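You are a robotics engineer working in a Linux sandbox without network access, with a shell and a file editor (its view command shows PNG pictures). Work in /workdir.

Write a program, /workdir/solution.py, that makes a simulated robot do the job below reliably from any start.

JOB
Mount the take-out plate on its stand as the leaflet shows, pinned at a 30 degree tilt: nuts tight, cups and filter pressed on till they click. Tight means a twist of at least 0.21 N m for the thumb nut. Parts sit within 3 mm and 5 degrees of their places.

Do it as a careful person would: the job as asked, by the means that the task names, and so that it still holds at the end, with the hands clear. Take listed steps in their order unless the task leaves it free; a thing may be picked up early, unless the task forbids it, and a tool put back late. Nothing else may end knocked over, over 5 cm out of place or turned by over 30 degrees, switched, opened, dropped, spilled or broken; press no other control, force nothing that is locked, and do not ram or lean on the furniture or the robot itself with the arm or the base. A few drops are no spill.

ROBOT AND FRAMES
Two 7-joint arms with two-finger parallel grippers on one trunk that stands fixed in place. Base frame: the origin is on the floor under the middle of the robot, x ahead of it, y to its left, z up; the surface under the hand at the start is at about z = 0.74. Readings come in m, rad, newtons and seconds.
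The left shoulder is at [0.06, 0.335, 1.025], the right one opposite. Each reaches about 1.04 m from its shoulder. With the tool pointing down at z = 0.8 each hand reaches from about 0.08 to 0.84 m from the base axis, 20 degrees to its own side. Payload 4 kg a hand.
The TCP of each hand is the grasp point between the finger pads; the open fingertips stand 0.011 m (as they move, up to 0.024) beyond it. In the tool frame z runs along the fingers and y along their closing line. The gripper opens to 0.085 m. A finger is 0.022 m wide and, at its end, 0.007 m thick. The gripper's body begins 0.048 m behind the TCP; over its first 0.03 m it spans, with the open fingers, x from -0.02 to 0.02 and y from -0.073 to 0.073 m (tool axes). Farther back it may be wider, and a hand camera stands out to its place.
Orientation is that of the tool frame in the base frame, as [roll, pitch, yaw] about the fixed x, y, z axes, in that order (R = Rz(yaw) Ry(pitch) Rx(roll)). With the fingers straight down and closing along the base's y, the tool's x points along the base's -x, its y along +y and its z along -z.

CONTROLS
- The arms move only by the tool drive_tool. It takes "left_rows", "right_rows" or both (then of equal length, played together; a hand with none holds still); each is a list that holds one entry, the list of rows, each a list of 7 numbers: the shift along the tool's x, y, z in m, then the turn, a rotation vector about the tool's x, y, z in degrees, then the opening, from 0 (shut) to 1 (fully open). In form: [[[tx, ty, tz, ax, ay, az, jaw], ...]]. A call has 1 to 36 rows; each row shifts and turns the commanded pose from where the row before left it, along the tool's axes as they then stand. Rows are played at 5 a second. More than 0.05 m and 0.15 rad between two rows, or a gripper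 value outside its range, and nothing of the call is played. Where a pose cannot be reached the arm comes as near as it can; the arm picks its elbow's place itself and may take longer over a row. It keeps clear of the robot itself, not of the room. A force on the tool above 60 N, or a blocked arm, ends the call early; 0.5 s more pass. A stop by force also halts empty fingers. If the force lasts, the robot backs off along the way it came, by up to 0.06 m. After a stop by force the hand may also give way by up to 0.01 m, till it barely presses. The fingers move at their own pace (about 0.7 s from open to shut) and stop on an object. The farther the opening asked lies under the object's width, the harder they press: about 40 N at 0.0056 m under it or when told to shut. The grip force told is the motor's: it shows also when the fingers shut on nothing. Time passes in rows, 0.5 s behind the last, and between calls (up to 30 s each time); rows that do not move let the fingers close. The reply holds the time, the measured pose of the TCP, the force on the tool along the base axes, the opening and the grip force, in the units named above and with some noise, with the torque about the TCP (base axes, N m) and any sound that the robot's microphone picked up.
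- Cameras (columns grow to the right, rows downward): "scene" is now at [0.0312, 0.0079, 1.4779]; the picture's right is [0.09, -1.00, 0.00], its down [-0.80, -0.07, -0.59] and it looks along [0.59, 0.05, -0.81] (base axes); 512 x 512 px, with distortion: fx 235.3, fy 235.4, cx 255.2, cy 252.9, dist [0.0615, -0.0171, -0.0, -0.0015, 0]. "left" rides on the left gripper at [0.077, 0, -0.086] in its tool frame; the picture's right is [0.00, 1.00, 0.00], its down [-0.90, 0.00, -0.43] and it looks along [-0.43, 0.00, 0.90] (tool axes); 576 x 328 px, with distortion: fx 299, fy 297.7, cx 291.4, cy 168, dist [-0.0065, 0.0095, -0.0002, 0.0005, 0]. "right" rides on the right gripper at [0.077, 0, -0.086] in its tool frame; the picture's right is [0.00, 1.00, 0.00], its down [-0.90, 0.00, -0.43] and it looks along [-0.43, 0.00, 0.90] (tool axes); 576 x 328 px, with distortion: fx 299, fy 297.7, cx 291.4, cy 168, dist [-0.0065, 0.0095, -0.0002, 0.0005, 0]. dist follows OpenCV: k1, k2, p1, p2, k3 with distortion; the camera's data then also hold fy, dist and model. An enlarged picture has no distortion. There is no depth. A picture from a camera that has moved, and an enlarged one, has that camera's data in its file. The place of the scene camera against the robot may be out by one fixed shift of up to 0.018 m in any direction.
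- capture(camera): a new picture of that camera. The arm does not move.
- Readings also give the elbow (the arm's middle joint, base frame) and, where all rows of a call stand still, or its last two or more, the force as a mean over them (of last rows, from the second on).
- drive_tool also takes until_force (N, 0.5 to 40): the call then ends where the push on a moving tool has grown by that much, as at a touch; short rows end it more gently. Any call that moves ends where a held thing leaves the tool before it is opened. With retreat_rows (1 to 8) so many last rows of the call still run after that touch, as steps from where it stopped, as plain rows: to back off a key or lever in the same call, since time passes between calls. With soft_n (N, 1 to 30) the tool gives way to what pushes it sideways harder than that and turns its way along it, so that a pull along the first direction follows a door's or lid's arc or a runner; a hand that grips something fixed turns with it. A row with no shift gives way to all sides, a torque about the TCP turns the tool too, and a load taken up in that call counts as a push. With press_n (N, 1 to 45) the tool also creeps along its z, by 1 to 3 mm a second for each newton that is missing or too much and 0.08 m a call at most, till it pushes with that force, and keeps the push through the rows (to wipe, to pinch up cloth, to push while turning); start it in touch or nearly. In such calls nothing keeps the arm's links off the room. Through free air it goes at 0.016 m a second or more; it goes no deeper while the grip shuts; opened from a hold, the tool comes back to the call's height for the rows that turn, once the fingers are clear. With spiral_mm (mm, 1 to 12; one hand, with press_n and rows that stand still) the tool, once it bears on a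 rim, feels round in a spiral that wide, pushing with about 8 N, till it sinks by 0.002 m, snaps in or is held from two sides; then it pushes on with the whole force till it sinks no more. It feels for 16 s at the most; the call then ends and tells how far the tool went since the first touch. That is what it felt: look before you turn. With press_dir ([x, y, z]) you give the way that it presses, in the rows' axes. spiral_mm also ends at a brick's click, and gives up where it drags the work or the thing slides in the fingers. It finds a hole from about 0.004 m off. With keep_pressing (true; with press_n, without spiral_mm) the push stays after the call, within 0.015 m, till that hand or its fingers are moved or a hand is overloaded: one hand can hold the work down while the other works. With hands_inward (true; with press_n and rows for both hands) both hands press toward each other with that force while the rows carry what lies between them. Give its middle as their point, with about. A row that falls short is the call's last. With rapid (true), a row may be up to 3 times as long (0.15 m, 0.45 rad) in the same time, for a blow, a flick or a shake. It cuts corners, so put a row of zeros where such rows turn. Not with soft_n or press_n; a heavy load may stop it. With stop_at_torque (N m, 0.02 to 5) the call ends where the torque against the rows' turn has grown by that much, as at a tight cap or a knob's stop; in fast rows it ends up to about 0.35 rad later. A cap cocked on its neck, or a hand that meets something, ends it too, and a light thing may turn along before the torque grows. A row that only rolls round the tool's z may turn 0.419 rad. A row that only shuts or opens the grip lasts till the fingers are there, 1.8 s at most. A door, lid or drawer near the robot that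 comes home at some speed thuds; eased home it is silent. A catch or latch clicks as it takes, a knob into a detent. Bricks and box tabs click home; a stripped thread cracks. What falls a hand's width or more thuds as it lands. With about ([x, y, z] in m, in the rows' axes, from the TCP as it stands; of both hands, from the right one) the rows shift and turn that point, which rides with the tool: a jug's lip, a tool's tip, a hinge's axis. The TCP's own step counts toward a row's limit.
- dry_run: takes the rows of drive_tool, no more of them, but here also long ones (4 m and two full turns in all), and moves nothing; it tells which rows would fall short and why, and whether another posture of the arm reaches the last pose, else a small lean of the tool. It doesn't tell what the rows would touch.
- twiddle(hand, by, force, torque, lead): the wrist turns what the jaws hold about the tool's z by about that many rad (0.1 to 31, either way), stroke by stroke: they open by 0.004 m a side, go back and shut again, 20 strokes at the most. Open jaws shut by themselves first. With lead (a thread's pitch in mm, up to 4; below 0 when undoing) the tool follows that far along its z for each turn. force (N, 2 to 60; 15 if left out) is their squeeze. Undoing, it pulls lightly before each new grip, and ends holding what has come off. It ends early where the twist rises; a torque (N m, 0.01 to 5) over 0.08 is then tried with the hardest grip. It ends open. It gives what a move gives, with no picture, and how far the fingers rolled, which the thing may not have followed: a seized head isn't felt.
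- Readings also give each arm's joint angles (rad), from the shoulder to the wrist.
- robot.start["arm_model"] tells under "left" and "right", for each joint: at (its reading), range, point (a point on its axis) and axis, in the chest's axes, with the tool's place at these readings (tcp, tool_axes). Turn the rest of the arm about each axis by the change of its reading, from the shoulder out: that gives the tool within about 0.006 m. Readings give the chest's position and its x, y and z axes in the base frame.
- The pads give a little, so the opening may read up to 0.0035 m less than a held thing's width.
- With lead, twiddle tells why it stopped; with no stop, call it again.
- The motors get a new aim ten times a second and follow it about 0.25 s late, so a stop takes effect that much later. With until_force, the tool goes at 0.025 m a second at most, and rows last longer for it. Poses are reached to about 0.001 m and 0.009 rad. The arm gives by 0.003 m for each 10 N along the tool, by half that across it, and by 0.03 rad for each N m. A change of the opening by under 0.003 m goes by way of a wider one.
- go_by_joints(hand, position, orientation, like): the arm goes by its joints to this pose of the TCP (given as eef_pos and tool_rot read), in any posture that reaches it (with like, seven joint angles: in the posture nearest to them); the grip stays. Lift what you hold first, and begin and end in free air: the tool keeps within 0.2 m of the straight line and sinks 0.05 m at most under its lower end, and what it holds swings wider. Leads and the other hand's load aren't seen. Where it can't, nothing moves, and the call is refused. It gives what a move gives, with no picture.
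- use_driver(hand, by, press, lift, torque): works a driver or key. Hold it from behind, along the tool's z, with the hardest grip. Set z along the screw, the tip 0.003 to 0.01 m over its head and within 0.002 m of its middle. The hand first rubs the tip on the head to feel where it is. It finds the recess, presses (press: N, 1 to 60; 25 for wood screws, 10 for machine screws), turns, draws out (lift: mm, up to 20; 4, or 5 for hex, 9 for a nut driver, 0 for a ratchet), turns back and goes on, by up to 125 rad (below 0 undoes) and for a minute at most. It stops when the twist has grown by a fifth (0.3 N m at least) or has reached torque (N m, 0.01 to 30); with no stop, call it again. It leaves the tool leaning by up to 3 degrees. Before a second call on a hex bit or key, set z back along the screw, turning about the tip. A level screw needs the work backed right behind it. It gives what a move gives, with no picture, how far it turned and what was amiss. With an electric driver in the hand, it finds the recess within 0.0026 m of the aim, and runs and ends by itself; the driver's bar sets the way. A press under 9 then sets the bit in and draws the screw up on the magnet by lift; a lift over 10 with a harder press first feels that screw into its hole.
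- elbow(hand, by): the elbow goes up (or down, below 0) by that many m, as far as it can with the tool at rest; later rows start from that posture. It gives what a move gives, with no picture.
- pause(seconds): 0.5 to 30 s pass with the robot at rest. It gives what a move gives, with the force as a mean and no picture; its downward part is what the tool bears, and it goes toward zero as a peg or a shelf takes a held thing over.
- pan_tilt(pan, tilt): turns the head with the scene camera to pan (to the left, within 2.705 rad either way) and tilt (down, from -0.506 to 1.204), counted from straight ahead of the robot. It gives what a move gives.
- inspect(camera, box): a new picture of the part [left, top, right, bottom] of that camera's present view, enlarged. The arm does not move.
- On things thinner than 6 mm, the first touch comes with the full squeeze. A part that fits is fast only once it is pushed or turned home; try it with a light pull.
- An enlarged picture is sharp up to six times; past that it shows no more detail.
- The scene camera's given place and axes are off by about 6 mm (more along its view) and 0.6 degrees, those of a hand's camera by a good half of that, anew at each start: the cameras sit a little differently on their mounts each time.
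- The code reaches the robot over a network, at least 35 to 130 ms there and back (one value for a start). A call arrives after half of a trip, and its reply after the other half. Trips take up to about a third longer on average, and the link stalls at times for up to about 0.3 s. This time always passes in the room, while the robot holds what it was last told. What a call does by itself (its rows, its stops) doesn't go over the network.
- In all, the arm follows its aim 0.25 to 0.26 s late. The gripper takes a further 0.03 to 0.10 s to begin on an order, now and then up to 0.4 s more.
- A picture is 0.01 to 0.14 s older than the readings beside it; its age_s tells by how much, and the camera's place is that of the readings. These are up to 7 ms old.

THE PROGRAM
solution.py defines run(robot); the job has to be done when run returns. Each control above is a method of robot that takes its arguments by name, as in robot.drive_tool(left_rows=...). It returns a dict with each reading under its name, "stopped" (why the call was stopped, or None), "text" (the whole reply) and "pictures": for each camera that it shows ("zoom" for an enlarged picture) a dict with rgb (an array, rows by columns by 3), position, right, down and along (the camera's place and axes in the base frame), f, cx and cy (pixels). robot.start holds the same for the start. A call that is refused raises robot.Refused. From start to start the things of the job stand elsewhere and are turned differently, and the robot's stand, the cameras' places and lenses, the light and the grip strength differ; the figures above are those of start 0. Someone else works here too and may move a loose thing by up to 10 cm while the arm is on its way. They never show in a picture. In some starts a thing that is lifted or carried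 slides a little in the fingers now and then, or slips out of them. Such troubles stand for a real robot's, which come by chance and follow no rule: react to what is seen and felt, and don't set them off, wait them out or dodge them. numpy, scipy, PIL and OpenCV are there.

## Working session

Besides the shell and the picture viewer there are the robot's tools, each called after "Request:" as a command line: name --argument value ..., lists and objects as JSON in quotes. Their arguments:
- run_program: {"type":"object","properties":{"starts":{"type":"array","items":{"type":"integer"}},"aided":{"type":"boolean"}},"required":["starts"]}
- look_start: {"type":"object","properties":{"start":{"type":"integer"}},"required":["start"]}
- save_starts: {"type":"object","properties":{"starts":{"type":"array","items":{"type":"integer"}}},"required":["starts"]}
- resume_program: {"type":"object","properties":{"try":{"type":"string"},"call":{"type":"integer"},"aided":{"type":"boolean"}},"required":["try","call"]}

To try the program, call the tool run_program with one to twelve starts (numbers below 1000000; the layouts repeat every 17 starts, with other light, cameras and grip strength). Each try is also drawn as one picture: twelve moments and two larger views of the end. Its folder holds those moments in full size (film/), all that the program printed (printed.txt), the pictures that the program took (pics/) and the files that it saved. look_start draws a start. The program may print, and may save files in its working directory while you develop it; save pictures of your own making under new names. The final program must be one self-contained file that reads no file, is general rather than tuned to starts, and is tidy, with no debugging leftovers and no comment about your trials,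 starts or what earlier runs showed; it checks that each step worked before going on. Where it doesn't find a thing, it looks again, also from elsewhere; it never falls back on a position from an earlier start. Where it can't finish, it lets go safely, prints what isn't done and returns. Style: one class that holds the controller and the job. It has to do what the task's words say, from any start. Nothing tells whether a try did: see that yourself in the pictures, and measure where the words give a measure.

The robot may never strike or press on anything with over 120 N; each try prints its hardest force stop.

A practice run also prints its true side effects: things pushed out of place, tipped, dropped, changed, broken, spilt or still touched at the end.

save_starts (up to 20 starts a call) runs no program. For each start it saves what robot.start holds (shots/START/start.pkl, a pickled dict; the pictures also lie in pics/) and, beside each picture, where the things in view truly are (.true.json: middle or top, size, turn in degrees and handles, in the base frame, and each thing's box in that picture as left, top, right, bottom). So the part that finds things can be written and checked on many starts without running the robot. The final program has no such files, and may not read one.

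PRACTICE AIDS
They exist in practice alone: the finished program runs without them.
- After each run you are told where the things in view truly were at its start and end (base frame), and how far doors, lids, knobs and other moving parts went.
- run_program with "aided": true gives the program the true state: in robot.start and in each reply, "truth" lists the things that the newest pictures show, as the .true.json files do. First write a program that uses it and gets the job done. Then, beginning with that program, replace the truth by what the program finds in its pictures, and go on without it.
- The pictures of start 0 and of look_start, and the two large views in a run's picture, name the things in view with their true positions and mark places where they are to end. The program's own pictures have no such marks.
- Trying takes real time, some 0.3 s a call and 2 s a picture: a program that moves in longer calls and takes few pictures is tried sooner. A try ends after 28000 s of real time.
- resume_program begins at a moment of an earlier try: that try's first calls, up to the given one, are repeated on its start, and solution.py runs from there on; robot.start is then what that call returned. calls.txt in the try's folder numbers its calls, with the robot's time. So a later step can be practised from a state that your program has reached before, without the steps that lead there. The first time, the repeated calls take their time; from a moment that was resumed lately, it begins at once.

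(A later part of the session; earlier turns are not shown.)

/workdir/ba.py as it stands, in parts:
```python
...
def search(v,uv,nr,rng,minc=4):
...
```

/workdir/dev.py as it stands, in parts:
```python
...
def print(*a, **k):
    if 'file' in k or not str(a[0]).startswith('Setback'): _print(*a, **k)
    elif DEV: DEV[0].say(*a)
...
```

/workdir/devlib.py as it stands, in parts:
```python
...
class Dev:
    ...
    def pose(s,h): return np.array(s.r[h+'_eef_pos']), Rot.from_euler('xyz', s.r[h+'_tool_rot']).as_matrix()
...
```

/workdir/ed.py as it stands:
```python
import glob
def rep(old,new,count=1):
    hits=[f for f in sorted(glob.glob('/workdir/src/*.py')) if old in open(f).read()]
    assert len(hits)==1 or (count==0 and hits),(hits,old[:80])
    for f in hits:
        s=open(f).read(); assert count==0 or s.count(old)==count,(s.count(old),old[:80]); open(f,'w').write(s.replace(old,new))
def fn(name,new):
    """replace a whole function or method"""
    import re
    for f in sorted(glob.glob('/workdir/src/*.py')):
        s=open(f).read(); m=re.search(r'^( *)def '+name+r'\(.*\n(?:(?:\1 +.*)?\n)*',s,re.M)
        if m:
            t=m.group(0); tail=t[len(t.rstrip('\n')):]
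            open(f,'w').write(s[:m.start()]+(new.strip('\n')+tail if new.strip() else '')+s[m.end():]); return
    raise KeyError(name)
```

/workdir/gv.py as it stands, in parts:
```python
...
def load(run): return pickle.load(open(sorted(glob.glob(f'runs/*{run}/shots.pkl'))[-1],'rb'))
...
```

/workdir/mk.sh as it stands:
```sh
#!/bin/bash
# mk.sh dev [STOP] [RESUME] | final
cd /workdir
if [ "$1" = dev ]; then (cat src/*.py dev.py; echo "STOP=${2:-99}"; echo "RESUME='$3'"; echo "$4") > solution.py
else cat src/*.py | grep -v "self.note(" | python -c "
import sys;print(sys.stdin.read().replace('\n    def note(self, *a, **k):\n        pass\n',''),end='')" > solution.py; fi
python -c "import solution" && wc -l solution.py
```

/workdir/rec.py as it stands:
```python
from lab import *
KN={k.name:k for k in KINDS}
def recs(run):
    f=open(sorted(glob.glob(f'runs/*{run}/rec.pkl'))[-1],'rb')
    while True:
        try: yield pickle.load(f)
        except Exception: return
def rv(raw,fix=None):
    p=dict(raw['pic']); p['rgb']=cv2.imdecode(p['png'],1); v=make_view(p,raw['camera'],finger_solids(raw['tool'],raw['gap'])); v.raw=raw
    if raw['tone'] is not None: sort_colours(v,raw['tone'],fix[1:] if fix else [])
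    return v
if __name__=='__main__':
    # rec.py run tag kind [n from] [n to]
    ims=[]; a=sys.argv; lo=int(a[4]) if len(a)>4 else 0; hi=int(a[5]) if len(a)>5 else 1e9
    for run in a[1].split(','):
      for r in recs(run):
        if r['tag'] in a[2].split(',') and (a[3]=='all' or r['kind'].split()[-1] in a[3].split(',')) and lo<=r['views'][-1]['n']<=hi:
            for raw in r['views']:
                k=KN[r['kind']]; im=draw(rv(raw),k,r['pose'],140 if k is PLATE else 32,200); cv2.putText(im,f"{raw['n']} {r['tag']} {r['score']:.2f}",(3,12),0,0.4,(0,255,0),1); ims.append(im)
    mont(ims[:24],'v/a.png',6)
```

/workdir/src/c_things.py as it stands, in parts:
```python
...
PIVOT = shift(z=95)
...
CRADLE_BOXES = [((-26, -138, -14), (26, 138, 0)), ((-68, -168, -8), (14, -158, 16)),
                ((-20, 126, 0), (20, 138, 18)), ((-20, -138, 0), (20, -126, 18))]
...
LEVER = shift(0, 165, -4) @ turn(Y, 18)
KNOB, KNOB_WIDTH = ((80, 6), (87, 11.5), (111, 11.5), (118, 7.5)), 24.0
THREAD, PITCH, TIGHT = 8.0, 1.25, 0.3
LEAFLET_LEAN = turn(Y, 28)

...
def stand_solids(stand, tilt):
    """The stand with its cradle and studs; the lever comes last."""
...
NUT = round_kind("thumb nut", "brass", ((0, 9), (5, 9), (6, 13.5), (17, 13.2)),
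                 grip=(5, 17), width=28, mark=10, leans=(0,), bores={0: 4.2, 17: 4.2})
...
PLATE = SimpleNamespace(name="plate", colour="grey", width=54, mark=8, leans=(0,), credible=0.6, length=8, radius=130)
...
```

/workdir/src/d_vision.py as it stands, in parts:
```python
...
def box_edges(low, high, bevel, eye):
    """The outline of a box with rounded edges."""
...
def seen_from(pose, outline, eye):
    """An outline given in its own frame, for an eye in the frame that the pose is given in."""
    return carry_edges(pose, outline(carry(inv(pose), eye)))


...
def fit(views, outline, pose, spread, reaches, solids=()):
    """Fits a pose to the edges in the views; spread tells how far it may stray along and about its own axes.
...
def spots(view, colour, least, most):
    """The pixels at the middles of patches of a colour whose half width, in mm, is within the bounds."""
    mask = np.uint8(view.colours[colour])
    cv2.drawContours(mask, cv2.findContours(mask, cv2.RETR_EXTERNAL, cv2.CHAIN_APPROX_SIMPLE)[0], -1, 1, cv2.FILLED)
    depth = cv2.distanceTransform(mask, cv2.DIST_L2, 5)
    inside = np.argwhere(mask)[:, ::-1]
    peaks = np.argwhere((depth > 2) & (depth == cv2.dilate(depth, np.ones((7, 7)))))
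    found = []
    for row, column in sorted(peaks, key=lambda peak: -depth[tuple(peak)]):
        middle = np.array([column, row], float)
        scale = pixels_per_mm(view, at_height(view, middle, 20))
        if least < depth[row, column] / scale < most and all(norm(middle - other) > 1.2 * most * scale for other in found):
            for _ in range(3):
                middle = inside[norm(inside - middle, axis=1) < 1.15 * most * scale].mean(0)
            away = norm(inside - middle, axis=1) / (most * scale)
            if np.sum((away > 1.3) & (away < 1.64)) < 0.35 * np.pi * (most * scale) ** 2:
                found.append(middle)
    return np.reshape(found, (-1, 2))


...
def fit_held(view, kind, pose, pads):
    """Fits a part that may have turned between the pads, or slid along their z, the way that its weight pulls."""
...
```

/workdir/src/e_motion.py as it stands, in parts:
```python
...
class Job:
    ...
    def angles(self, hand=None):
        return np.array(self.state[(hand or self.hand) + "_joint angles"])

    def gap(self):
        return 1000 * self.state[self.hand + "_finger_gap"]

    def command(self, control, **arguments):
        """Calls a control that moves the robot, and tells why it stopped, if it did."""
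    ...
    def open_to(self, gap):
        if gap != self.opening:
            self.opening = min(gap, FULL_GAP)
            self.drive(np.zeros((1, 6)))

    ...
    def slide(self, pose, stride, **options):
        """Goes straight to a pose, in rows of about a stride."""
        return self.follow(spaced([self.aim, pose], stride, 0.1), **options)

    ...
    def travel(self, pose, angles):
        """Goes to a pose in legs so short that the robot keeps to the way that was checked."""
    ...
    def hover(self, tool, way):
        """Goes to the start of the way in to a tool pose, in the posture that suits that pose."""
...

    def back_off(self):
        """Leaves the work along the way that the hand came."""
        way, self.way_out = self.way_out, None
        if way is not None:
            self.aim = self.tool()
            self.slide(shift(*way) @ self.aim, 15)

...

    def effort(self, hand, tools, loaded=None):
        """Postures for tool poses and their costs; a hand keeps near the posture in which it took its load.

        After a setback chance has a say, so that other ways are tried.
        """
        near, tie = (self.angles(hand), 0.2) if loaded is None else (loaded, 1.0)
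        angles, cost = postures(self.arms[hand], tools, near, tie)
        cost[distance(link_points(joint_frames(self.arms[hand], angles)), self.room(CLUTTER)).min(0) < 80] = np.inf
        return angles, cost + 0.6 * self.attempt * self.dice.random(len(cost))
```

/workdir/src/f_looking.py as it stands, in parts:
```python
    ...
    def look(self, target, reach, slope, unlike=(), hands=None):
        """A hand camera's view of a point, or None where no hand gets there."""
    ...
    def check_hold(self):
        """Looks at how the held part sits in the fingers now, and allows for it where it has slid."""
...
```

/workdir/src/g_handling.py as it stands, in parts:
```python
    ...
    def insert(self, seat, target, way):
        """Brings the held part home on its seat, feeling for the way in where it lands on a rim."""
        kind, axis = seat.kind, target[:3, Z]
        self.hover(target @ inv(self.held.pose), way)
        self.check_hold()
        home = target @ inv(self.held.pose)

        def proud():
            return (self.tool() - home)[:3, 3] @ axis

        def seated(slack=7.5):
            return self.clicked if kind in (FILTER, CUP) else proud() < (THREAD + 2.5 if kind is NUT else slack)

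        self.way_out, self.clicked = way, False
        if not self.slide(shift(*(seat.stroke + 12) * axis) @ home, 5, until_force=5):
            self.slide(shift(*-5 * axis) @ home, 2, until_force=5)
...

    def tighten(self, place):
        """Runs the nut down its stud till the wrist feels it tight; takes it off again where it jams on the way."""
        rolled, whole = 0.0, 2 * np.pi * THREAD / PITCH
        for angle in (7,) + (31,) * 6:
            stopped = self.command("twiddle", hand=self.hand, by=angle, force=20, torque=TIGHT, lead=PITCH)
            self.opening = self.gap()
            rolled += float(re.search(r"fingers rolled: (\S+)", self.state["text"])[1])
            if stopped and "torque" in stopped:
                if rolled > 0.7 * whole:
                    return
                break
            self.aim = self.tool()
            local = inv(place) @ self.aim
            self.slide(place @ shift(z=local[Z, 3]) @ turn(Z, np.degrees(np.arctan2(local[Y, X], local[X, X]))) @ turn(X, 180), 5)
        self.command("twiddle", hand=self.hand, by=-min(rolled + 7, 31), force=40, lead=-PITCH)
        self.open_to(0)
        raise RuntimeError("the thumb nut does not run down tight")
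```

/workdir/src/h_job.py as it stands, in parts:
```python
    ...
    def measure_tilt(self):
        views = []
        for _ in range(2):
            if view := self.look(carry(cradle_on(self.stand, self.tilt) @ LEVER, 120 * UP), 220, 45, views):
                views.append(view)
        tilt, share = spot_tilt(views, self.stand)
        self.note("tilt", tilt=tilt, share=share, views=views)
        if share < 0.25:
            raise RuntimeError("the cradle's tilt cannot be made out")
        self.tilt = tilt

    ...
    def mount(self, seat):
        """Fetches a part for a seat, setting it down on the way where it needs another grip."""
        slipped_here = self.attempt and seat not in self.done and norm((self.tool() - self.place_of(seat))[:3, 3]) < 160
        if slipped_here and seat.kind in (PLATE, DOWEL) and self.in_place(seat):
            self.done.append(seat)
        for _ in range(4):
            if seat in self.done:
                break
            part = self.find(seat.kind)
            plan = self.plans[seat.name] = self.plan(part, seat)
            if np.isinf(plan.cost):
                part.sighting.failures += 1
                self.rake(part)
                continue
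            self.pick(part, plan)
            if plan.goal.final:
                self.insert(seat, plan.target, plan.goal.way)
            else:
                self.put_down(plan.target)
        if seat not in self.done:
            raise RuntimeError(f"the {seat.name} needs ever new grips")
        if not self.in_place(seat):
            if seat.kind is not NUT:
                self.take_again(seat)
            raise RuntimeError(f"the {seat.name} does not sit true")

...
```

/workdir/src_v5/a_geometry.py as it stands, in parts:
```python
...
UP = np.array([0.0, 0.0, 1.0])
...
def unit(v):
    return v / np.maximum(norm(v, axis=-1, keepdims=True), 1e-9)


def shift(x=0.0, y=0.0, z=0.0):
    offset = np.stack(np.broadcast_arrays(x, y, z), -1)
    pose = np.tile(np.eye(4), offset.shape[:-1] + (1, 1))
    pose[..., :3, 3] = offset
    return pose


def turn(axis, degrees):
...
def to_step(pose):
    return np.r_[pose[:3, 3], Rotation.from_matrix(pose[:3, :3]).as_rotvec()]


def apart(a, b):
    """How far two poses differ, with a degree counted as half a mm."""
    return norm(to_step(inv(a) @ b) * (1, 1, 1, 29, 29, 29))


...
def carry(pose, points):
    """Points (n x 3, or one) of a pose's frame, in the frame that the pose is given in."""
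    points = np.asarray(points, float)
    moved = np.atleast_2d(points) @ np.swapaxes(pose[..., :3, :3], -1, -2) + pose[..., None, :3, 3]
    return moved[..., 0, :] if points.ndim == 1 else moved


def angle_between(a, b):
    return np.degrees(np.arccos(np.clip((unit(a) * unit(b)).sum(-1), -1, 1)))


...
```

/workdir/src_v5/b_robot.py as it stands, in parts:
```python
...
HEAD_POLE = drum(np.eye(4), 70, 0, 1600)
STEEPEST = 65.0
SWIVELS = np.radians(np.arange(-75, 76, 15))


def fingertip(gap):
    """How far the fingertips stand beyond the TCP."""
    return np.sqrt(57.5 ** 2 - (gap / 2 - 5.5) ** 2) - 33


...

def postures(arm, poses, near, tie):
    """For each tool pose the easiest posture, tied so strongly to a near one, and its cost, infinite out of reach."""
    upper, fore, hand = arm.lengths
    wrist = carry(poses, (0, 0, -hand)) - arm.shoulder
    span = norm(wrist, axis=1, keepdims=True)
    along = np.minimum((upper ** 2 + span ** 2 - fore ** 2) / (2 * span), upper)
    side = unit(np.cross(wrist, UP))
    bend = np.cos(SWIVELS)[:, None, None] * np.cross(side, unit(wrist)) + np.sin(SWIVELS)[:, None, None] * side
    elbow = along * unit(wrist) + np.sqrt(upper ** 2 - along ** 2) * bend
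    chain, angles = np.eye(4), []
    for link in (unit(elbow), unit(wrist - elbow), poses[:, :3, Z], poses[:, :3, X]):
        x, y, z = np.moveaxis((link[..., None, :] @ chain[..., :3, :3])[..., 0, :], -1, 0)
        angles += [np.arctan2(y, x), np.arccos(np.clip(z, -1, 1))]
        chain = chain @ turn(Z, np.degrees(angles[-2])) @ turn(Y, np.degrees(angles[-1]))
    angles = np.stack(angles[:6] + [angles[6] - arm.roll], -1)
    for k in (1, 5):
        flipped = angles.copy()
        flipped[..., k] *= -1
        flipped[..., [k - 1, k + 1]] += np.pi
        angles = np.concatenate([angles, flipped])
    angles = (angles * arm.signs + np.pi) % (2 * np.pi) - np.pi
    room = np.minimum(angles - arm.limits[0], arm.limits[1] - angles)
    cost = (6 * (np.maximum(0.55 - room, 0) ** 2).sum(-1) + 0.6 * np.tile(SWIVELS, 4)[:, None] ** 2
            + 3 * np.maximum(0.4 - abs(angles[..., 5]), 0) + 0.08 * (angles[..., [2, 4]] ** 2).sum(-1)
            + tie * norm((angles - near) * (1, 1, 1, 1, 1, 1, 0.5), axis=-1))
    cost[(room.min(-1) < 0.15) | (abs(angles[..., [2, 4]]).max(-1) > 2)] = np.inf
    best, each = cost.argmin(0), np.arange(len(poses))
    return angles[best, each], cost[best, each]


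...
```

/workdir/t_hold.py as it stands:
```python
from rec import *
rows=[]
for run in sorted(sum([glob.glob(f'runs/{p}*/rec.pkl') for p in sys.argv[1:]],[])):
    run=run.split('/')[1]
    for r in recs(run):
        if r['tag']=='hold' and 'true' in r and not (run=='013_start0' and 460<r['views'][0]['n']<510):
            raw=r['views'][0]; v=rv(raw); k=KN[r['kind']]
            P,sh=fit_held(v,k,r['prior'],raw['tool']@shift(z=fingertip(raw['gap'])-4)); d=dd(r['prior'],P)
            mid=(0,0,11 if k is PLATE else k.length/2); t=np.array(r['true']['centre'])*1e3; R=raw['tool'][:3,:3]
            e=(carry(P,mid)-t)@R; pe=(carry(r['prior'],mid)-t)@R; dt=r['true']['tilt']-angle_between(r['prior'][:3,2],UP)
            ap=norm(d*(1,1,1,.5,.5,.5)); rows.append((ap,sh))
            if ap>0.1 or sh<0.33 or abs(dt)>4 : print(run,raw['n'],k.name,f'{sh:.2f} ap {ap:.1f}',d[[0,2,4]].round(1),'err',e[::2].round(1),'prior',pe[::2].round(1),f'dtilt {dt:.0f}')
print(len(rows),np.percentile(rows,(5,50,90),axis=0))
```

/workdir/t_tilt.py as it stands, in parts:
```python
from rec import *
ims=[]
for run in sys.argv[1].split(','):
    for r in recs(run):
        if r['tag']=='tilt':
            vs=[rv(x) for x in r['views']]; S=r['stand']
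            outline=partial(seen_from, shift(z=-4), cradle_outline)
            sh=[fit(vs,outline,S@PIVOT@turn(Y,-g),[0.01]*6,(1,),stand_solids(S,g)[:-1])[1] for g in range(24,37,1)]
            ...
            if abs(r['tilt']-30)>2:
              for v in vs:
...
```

Request:
resume_program --try "028_start109" --call 151 --aided true

```text
start 109: the program ran to its end; ended at 578 s after 46 calls; force stops 0; side effects: tp nut0 is still touched; picture: runs/031_start109/film.png
truly, at the start (base frame, m): take-out plate middle [0.475, 0.448, 0.763], turned -98.0 degrees; locating dowel middle [0.618, -0.146, 0.757], turned 175.0 degrees; locating dowel middle [0.806, -0.238, 0.757], turned 119.0 degrees; index pin middle [0.464, -0.097, 0.75], turned -160.0 degrees; bellows cup middle [0.634, 0.565, 0.753], turned -130.0 degrees; bellows cup middle [0.838, 0.464, 0.753], turned -60.0 degrees; bellows cup middle [0.592, 0.402, 0.763], turned 152.0 degrees; bellows cup middle [0.758, 0.44, 0.75], turned 73.0 degrees; bellows cup middle [0.629, 0.364, 0.763], turned 43.0 degrees; bellows cup middle [0.744, 0.349, 0.753], turned -56.0 degrees; thumb nut middle [0.558, -0.097, 0.748], turned 144.0 degrees; thumb nut middle [0.574, -0.241, 0.748], turned -3.0 degrees; vacuum filter middle [0.573, -0.312, 0.754], turned 4.0 degrees; plate rest middle [0.475, 0.448, 0.746], turned -98.0 degrees; cup board middle [0.638, 0.393, 0.749], turned -83.0 degrees; tilt cradle middle [0.6, 0.102, 0.833], turned to -0.0 degrees (shut 0.0, open 60.0)
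truly, at the end (base frame, m): take-out plate middle [0.596, 0.099, 0.841], turned 90.0 degrees; locating dowel middle [0.618, -0.146, 0.757], turned 175.0 degrees; locating dowel middle [0.806, -0.238, 0.757], turned 119.0 degrees; bellows cup middle [0.634, 0.565, 0.753], turned -130.0 degrees; bellows cup middle [0.838, 0.464, 0.753], turned -60.0 degrees; bellows cup middle [0.592, 0.402, 0.763], turned 152.0 degrees; bellows cup middle [0.758, 0.44, 0.75], turned 73.0 degrees; bellows cup middle [0.629, 0.364, 0.763], turned 43.0 degrees; thumb nut middle [0.594, 0.142, 0.846], turned -88.0 degrees; thumb nut middle [0.574, -0.241, 0.748], turned -3.0 degrees; vacuum filter middle [0.573, -0.312, 0.754], turned 4.0 degrees; tilt cradle middle [0.601, 0.102, 0.833], turned to 30.0 degrees (shut 0.0, open 60.0); leaflet middle [0.837, 0.051, 0.873], turned -75.0 degrees; cup board middle [0.638, 0.393, 0.749], turned -83.0 degrees; plate rest middle [0.475, 0.448, 0.746], turned -98.0 degrees; dowel holder middle [0.66, -0.25, 0.752], turned -90.0 degrees
truly, parts that move: tilt cradle turns from 0 (shut) to 60 (open) degrees: -0 at the start, -0 to 30 on the way, 30 at the end
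[{'name': 'thumb nut', 'centre': [0.594, 0.142, 0.846], 'size': [0.028, 0.028, 0.017], 'yaw': -60.0, 'tilt': 30, 'foot_top_z': [0.829, 0.863]}]
0.06 ['rolled: 0.192', 'strokes: 2', 'stopped'] {'yaw': -78.0}
0.12 ['rolled: 0.035', 'strokes: 2', 'stopped'] {'yaw': -82.0}
0.18 ['rolled: 0.017', 'strokes: 2', 'stopped'] {'yaw': -87.0}
0.22 ['rolled: 0.017', 'strokes: 2', 'stopped'] {'yaw': -90.0}
0.25 ['rolled: 0.035', 'strokes: 2', 'stopped'] {'yaw': -90.0}
0.25 ['rolled: 0.017', 'strokes: 2', 'stopped'] {'yaw': -90.0}
0.28 ['rolled: 0.908', 'strokes: 2', 'stopped'] {'yaw': -91.0}
0.3 ['rolled: 2.007', 'strokes: 3'] {'yaw': -91.0}
(0.19, -91.0) (0.26, -91.0) (0.15, -91.0) (0.21, -90.0) (0.21, -90.0) (0.17, -90.0) (0.13, -90.0) (0.16, -90.0) (0.14, -89.0) (0.24, -89.0) (0.12, -89.0) (0.21, -89.0) (0.16, -89.0) (0.14, -88.0)
```

```bash
cd /workdir && cat > p5.py <<'E'
from ed import *
rep("THREAD, PITCH, TIGHT = 8.0, 1.25, 0.3\n","THREAD, PITCH = 8.0, 1.25\nTWISTS = (0.3,) * 8 + (0.28, 0.27, 0.26, 0.25, 0.24, 0.24)\n")
rep('''def postures(arm, poses, near, tie):
    """For each tool pose the easiest posture, tied so strongly to a near one, and its cost, infinite out of reach."""''',
'''def postures(arm, poses, near, tie, least_bend):
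    """For each tool pose the easiest posture and its cost, which is infinite out of reach.

    The posture is tied so strongly to a near one, and its wrist should be bent by at least so much.
    """''')
rep("3 * np.maximum(0.4 - abs(angles[..., 5]), 0)","3 * np.maximum(least_bend - abs(angles[..., 5]), 0)")
rep("STEEPEST = 65.0\n","STEEPEST = 65.0\nWRIST_BEND = 0.4\n")
rep("def effort(self, hand, tools, loaded=None):","def effort(self, hand, tools, loaded=None, bend=WRIST_BEND):")
rep("postures(self.arms[hand], tools, near, tie)","postures(self.arms[hand], tools, near, tie, bend)")
rep('''    def back_off(self):''','''    def bend_wrist(self, pose):
        """Goes to a pose with the wrist well bent, since the tool wobbles when a straight wrist rolls it."""
        self.travel(pose, self.effort(self.hand, pose[None], bend=0.9)[0][0])

    def back_off(self):''')
rep('''        self.hover(target @ inv(self.held.pose), way)
        self.check_hold()
''','''        self.hover(target @ inv(self.held.pose), way)
        if kind is NUT and abs(self.angles()[5]) < WRIST_BEND:
            self.bend_wrist(self.aim)
        self.check_hold()
''')
fn('tighten','''
    def tighten(self, place):
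        """Runs the nut down its stud till the wrist twice feels it tight; takes it off again where that fails.

        Weak fingers ratchet over the knurl, so the twist asked for eases in the end, but stays above the job's.
        """
        rolls, whole = [], 2 * np.pi * THREAD / PITCH

        def resists(twist):
            stopped = self.command("twiddle", hand=self.hand, by=7, force=20, torque=twist, lead=PITCH)
            rolls.append(float(re.search(r"fingers rolled: (\\S+)", self.state["text"])[1]))
            self.centre_on(place @ shift(z=THREAD * max(0, 1 - sum(rolls) / whole)))
            return "torque" in (stopped or "")

        if not any(resists(twist) and resists(TWISTS[-1]) for twist in TWISTS) or sum(rolls) < 0.7 * whole:
            for angle in (31, 31, 31):
                if self.command("twiddle", hand=self.hand, by=-angle, force=40, lead=-PITCH):
                    break
            self.open_to(0)
            raise RuntimeError("the thumb nut does not run down tight")

    def centre_on(self, nut):
        """Sets the open fingers truly round a nut; from above where they have strayed or the wrist has straightened."""
        self.aim, self.opening = self.tool(), max(self.gap(), 1)
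        local = inv(nut) @ self.aim
        spin = np.degrees(np.arctan2(local[Y, X], local[X, X]))
        tool = nut @ shift(z=fingertip(NUT.width) + 6) @ turn(Z, spin) @ turn(X, 180)
        if abs(self.angles()[5]) < WRIST_BEND or norm(local[:2, 3]) > 4 or self.gap() < NUT.width + 4:
            self.slide(shift(*self.way_out) @ self.aim, 15)
            self.open_to(NUT.width + 14)
            self.bend_wrist(shift(*self.way_out) @ tool)
        self.slide(tool, 4, until_force=6)
''')
rep("for angle in (31, 31, 31):\n                if self.command(\"twiddle\", hand=self.hand, by=-angle,","for _ in range(4):\n                if self.command(\"twiddle\", hand=self.hand, by=-15,")
E
python p5.py; ./mk.sh dev; python t_tilt.py 028_start121; grep -h "s tilt {" runs/02[678]*/log.txt | sed -e "s/.*float64(\([0-9.]*\)).*float64(\([0-9.]*\)).*/\1:\2/" | tr '\n' ' '
```

```text
1783 solution.py
028_start121 23.9 [23.89  0.25] [0.26 0.24 0.2  0.15 0.11 0.12 0.24 0.22 0.11 0.07 0.06 0.06 0.05]
028_start121 30.4 [30.38  0.25] [0.2  0.23 0.22 0.19 0.19 0.18 0.22 0.23 0.13 0.09 0.09 0.1  0.1 ]
028_start121 30.3 [30.31  0.27] [0.11 0.11 0.09 0.1  0.14 0.2  0.26 0.22 0.15 0.12 0.12 0.14 0.14]
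028_start121 30.2 [30.21  0.45] [0.1  0.07 0.1  0.09 0.19 0.25 0.41 0.26 0.13 0.1  0.1  0.12 0.11]
29.57:0.27 30.06:0.42 29.6:0.32 30.07:0.5 29.64:0.31 30.1:0.46 30.13:0.4 30.34:0.46 29.95:0.39 30.22:0.33 29.94:0.5 30.08:0.46 29.76:0.42 29.79:0.38 29.95:0.38 30.35:0.49 29.96:0.47 29.86:0.37 30.29:0.5 23.89:0.25 30.38:0.25 30.31:0.27 30.21:0.45 29.82:0.29 29.78:0.3 29.8:0.55 29.78:0.4 30.11:0.55 29.89:0.37 
```

View /workdir/v/a.png

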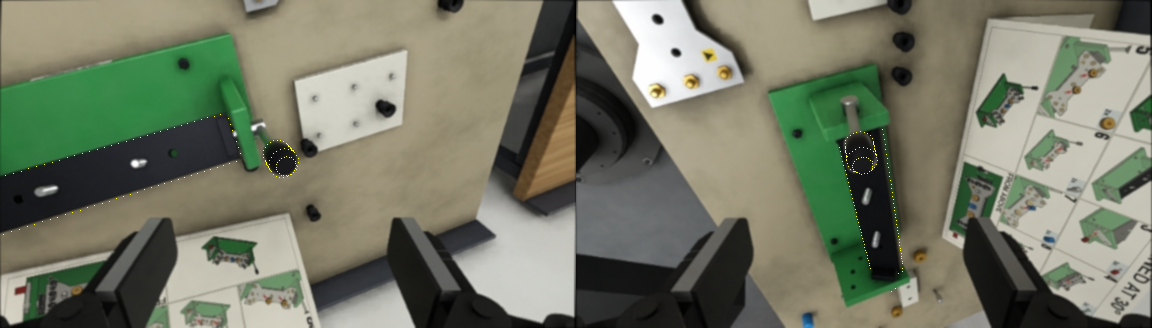

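```bash
cd /workdir && cat > p6.py <<'E'
from ed import *
fn('cradle_outline','''
def silhouette(edges, eye):
    """Those edges of a convex body that have all of it to one side, as the eye sees it."""
    sights = edges[:, :3] - eye
    sides = unit(np.cross(sights, edges[:, 3:])) @ sights.T
    return edges[np.minimum(sides.max(1), -sides.min(1)) < 0.5]


def cradle_outline(eye):
    knob = silhouette(seen_from(LEVER, partial(revolved, KNOB), eye), eye)
    return np.vstack([box_edges(*box, 0.3, eye) for box in CRADLE_BOXES[:2]] + [knob])
''')
E
python p6.py; ./mk.sh dev; cat > t_tilt2.py <<'E'
from rec import *
import glob
for run in sorted(glob.glob('runs/02[678]*')):
    for r in recs(run[5:]):
        if r['tag']=='tilt':
            vs=[rv(x) for x in r['views']]; S=r['stand']
            outline, found = partial(seen_from, shift(z=-4), cradle_outline), []
            for guess in range(-6, 70, 6):
                pose, share = fit(vs, outline, S @ PIVOT @ turn(Y, -guess), (0.01, 0.01, 0.01, 0.01, 4, 0.01),(6, 4, 3, 2, 1.5, 1), stand_solids(S, guess)[:-1])
                found.append((-np.degrees(to_step(inv(S) @ pose)[3 + Y]), share))
            b=max(found,key=lambda p:p[1]); print(f"{b[0]:.1f}:{b[1]:.2f}/{max(s for t,s in found if abs(t-b[0])>2):.2f}",end='  ')
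        elif r['tag']=='examine': break
E
python t_tilt2.py; cat gather.py t_hold.py | head -40
```

```text
1791 solution.py
29.6:0.27/0.21  30.1:0.46/0.41  29.6:0.34/0.14  30.0:0.56/0.25  29.7:0.33/0.19  30.3:0.54/0.23  30.2:0.44/0.32  30.3:0.51/0.18  30.0:0.45/0.20  30.3:0.34/0.21  30.1:0.62/0.26  30.1:0.49/0.35  29.7:0.46/0.12  29.8:0.39/0.21  30.0:0.41/0.38  30.4:0.56/0.15  30.1:0.58/0.24  29.8:0.39/0.12  30.3:0.60/0.26  24.3:0.29/0.23  30.5:0.27/0.25  30.7:0.29/0.25  30.3:0.49/0.15  29.8:0.30/0.15  29.9:0.31/0.11  29.8:0.63/0.27  29.8:0.44/0.14  30.1:0.63/0.35  29.9:0.39/0.16  
import pickle, time
class Gather(Job):
    def __init__(s,robot):
        super().__init__(robot); s.shots=[]; s.log=open('log.txt','w'); s.things={}; s.note(robot.start)
    def note(s,r):
        for t in r.get('truth') or []: s.things[(t['name'],tuple(np.round(t['centre'],2)))]=t
    def command(s,c,**a):
        t=s.state['time']; r=super().command(c,**a)
        print(c,s.hand,s.state['time'],round(s.state['time']-t,1),np.round(s.angles()-a['like'],2) if 'like' in a else '',np.round(s.angles(),2),r,file=s.log,flush=True); return r
    def snap(s,name,cam=None,box=None,**kw):
        cam=cam or s.hand
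        r=s.robot.capture(camera=cam) if box is None else s.robot.inspect(camera=cam,box=box)
        pic=dict(r['pictures'][cam if box is None else 'zoom']); s.note(r)
        s.shots.append(dict(pic=pic,name=name,cam=cam,state={k:v for k,v in s.state.items() if k!='pictures'},truth=r.get('truth'),**kw))
    def look(s,target,reach,slope,unlike=(),hands=HANDS):
        o={h:s.viewpoint(h,target,reach,slope,unlike) for h in hands}; h=min(o,key=lambda h:o[h][0])
        print('look',np.round(target),{k:round(v[0],1) for k,v in o.items()},file=s.log)
        if not np.isfinite(o[h][0]): return None
        s.use(h); s.travel(*o[h][1:]); return s.tool()@CAMERA_MOUNT
    def run(s):
        s.park(); s.use('right'); s.park()
        pan=s.state['head pan, tilt'][0]; s.command('pan_tilt',pan=pan,tilt=0.8); s.snap('scene','scene'); s.snap('scenezoom','scene',[146,146,366,366])
        c=[t for t in s.things.values() if t['name']=='tilt cradle'][0]
        s.stand=shift(c['pivot'][0]*1e3,c['pivot'][1]*1e3,740)@turn(Z,np.degrees(np.arctan2(c['axis'][0],-c['axis'][1])))
        s.leaflet=block(s.stand,(150,-300,0),(420,300,270))
        for t in s.things.values():
            if t['name']=='leaflet': s.leaflet=block(shift(*np.array(t['centre'])*1e3)@turn(Z,t['yaw']),(-210,-97,-133),(210,97,133))
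        for h,side in (('right',-1),('left',1)):
            seen=[]
            for k in range(4):
                T=s.look(carry(s.stand,(-10,0,118)),310,38,seen,[h])
                if T is not None: seen.append(T); s.snap('calib')
            for p in ((-80,350*side,5),(130,350*side,5),(-130*side,0,5)):
                if s.look(carry(s.stand,p),360,10) is not None: s.snap('survey')
            n={}
            for t in sorted(s.things.values(),key=lambda t:-(t.get('tilt') or 0)):
                p=np.array(t['centre'])*1e3; kind=t['name'].split()[-1]
                if kind not in (('cup','plate') if side>0 else ('nut','dowel','pin','filter')) or n.get(kind,0)>=4: continue
                n[kind]=n.get(kind,0)+1; seen=[]
```

```bash
cd /workdir && cat > t_hold3.py <<'E'
from rec import *
import glob,os
from multiprocessing import Pool
cv2.setNumThreads(1); np.set_printoptions(precision=1)
if not os.path.exists('ho2.pkl'):
    R=[r for r in pickle.load(open('ho.pkl','rb')) if r['first']]
    for run in sorted(glob.glob('runs/028*')):
        last=None
        for r in recs(run[5:]):
            if r['tag']=='hold' and last['tag']=='again' and 'true' in r: R.append(dict(r,run=run[5:],T0=last['views'][0]['tool']))
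            last=r
    pickle.dump(R,open('ho2.pkl','wb'))
R=pickle.load(open('ho2.pkl','rb'))
def new(view, kind, pose, pads,side):
    outline = partial(seen_from, inv(pads) @ pose, partial(part_outline, kind))
    found = [fit([view], outline, guess, (side, 0.1, 3, 0.1, 6, 0.1), (4, 3, 2, 1.5, 1, 0.7, 0.7))
             for guess in pads @ np.vstack([shift([0,0,0,-2.5,2.5],0,[0, 3, 7,1,1]), turn(Y, [-35, -15, 15, 35])])]
    slid, share = max(found, key=lambda pair: pair[1] - apart(pair[0], pads) / 150)
    unmoved = fit([view], outline, pads, (0.2, 0.1, 0.2, 0.1, 0.4, 0.1), (1, 0.7, 0.7))[1]
    return (slid @ inv(pads) @ pose, share) if share > unmoved + 0.15 else (pose, unmoved),(round(share,2),round(unmoved,2))
def one(r):
    k=KN[r['kind']]; raw=r['views'][0]; T=raw['tool']; v=rv(raw); mid=(0,0,11 if k is PLATE else k.length/2); t=np.array(r['true']['centre'])*1e3
    g=-(r['T0'][2,:3]+T[2,:3]); pads=T@shift(z=fingertip(raw['gap'])-4)@turn(Y,np.degrees(np.arctan2(g[0],g[2])))
    a=fit_held(v,k,r['prior'],pads)[0]; (b,sh),q=new(v,k,r['prior'],pads,0.5)
    E=[(t-carry(p,mid))@T[:3,:3] for p in (r['prior'],a,b)]
    G=[round(np.degrees(np.arctan2(-x[2,0],-x[2,2]))) for x in (r['T0'],T)]
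    return r['run'],raw['n'],k.name,G,*[e[[0,2]] for e in E],[round(angle_between(p[:3,2],UP)) for p in (r['prior'],a,b)],r['true']['tilt'],np.array(q)*100
print(len(R))
with Pool(2) as p:
    for x in p.imap(one,R):
        if 2<max(norm(e) for e in x[4:7])<30 or max(abs(t-x[8]) for t in x[7])>3: print(*x,flush=True)
E
python t_hold3.py | sed -e 's/  */ /g' -e 's/\[ /[/g'
```

```text
642
016_start0 55 index pin [15, 15] [0.2 -1.1] [0.4 -0.4] [2.3 -3. ] [90, 89, 89] 90 [53. 29.]
016_start1 99 plate [3, 0] [-2.1 -0.2] [-1.9 -3.1] [-0.5 -2.8] [30, 30, 30] 30 [53. 32.]
016_start1 272 cup [0, -29] [-0.4 0.2] [0. -2.2] [-0.4 -1.6] [30, 30, 30] 30 [57. 21.]
016_start1 295 cup [15, -11] [-0.4 -4.1] [-0.3 -2.6] [-0.4 -2.5] [30, 29, 29] 29 [55. 36.]
016_start1 569 cup [-15, 14] [6. -6.] [6. -6.] [7.2 -1.3] [30, 30, 59] 119 [34. 13.]
016_start11 95 plate [0, 0] [0.8 -2.7] [0.8 -2.7] [0.8 -2.7] [30, 30, 30] 30 [54. 53.]
016_start2 54 index pin [19, 15] [1.1 0.3] [0.7 -1.5] [0.8 -1.7] [90, 87, 87] 86 [61. 27.]
016_start7 148 thumb nut [15, 15] [6.3 2.9] [3.9 -4.3] [3.5 3. ] [0, 10, 2] 63 [35. 19.]
018_start19 71 index pin [18, 15] [-0.8 -0. ] [-0.6 0. ] [1.3 -2.2] [90, 87, 87] 87 [58. 26.]
018_start25 319 dowel [0, 0] [0.4 3. ] [0.4 3. ] [-2.1 3.1] [90, 90, 94] 89 [61. 46.]
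018_start27 344 cup [-60, 30] [-9.7 3.7] [-9.7 3.7] [-9.7 3.7] [90, 90, 90] 90 [20. 11.]
018_start28 54 index pin [15, 15] [-1. -0.4] [-1. -0.4] [1.2 -2.6] [90, 90, 90] 90 [60. 44.]
018_start31 92 plate [0, 0] [-1.6 3.5] [-1.2 -0.7] [0.4 -1.3] [30, 30, 30] 30 [57. 28.]
018_start31 162 thumb nut [-45, -45] [-0.7 0.1] [-0.7 0.1] [-0.2 -2.2] [0, 0, 10] 1 [73. 53.]
018_start51 214 dowel [0, 9] [0.3 7.1] [-0.1 0.5] [0.1 0.1] [30, 30, 30] 31 [68. 14.]
018_start51 294 dowel [0, 0] [0.7 3.1] [0.7 3.1] [0.7 3.1] [90, 90, 90] 90 [42. 35.]
018_start51 360 dowel [-60, 30] [0.3 0.1] [0.3 0.1] [0.1 0.5] [0, 0, 4] 0 [62. 47.]
026_start31 441 dowel [15, 15] [1.8 -0.7] [0.6 -2.7] [0.6 -2.6] [90, 53, 53] 90 [47. 23.]
027_start102 54 index pin [15, 15] [-0.4 0.1] [-0.2 0.5] [1.8 -1.8] [90, 88, 89] 90 [46. 23.]
027_start102 297 filter [30, -44] [0.2 -0.8] [0.2 -0.8] [2.2 -2.4] [30, 30, 30] 29 [51. 34.]
027_start106 126 thumb nut [0, 22] [2.1 2.1] [1.4 -1.3] [1.4 -1.4] [30, 29, 29] 28 [58. 8.]
027_start106 236 filter [0, -16] [0.7 -3. ] [0.4 0.9] [0.7 0.5] [30, 30, 30] 30 [81. 8.]
027_start107 81 plate [0, 0] [0.4 4.9] [0.5 -1.1] [0.6 -1.3] [30, 30, 30] 30 [50. 16.]
027_start107 106 plate [0, 0] [-0.4 6.6] [-0.4 0.1] [-0. -0.3] [30, 30, 30] 30 [50. 15.]
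027_start109 400 cup [-15, 14] [-0.6 -0.9] [-0.6 -0.9] [1.5 -2.9] [30, 30, 30] 30 [53. 35.]
027_start114 229 dowel [0, 0] [0.2 5.8] [-0. -1.4] [-0.1 -1.3] [30, 30, 30] 31 [58. 13.]
028_start114 192 thumb nut [45, -45] [2.8 3.4] [2.7 -2.5] [-0.1 0.3] [0, 3, 3] 4 [68. 3.]
028_start114 320 cup [30, -33] [-2.6 0. ] [-4. -1.5] [-4. -1.6] [30, 19, 19] 29 [49. 20.]
028_start114 375 cup [-60, 39] [-0.3 -4. ] [-0.7 0.6] [-0.2 0.1] [30, 32, 32] 32 [40. 8.]
028_start119 276 cup [0, -29] [2. -0.] [2.2 -1.7] [1.4 -0.6] [30, 30, 30] 30 [73. 46.]
028_start120 87 plate [4, 0] [1.3 4.3] [1.1 -0.5] [1.1 -0.5] [30, 30, 30] 30 [53. 15.]
028_start121 105 plate [0, 0] [0.6 3.4] [1.3 -1.3] [1.1 -1.1] [30, 30, 30] 30 [57. 16.]
028_start122 51 index pin [-1, 0] [-0.9 -1. ] [-0.6 -1.1] [-0.6 -1.1] [90, 87, 87] 91 [46. 28.]
028_start127 51 index pin [0, 0] [-0.7 0.4] [-0.5 -0.8] [-0.4 -0.8] [90, 85, 85] 90 [55. 39.]
028_start135 408 cup [-30, -4] [0.8 -2.2] [-0.3 1.4] [-0.3 1.3] [30, 30, 30] 30 [65. 13.]
```

```bash
cd /workdir && cat > p7.py <<'E'
from ed import *
rep("        for _ in range(2):\n            if view := self.look(carry(cradle_on","        for _ in range(3):\n            if view := self.look(carry(cradle_on")
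E
python p7.py; ./mk.sh dev
```

```text
1791 solution.py
```

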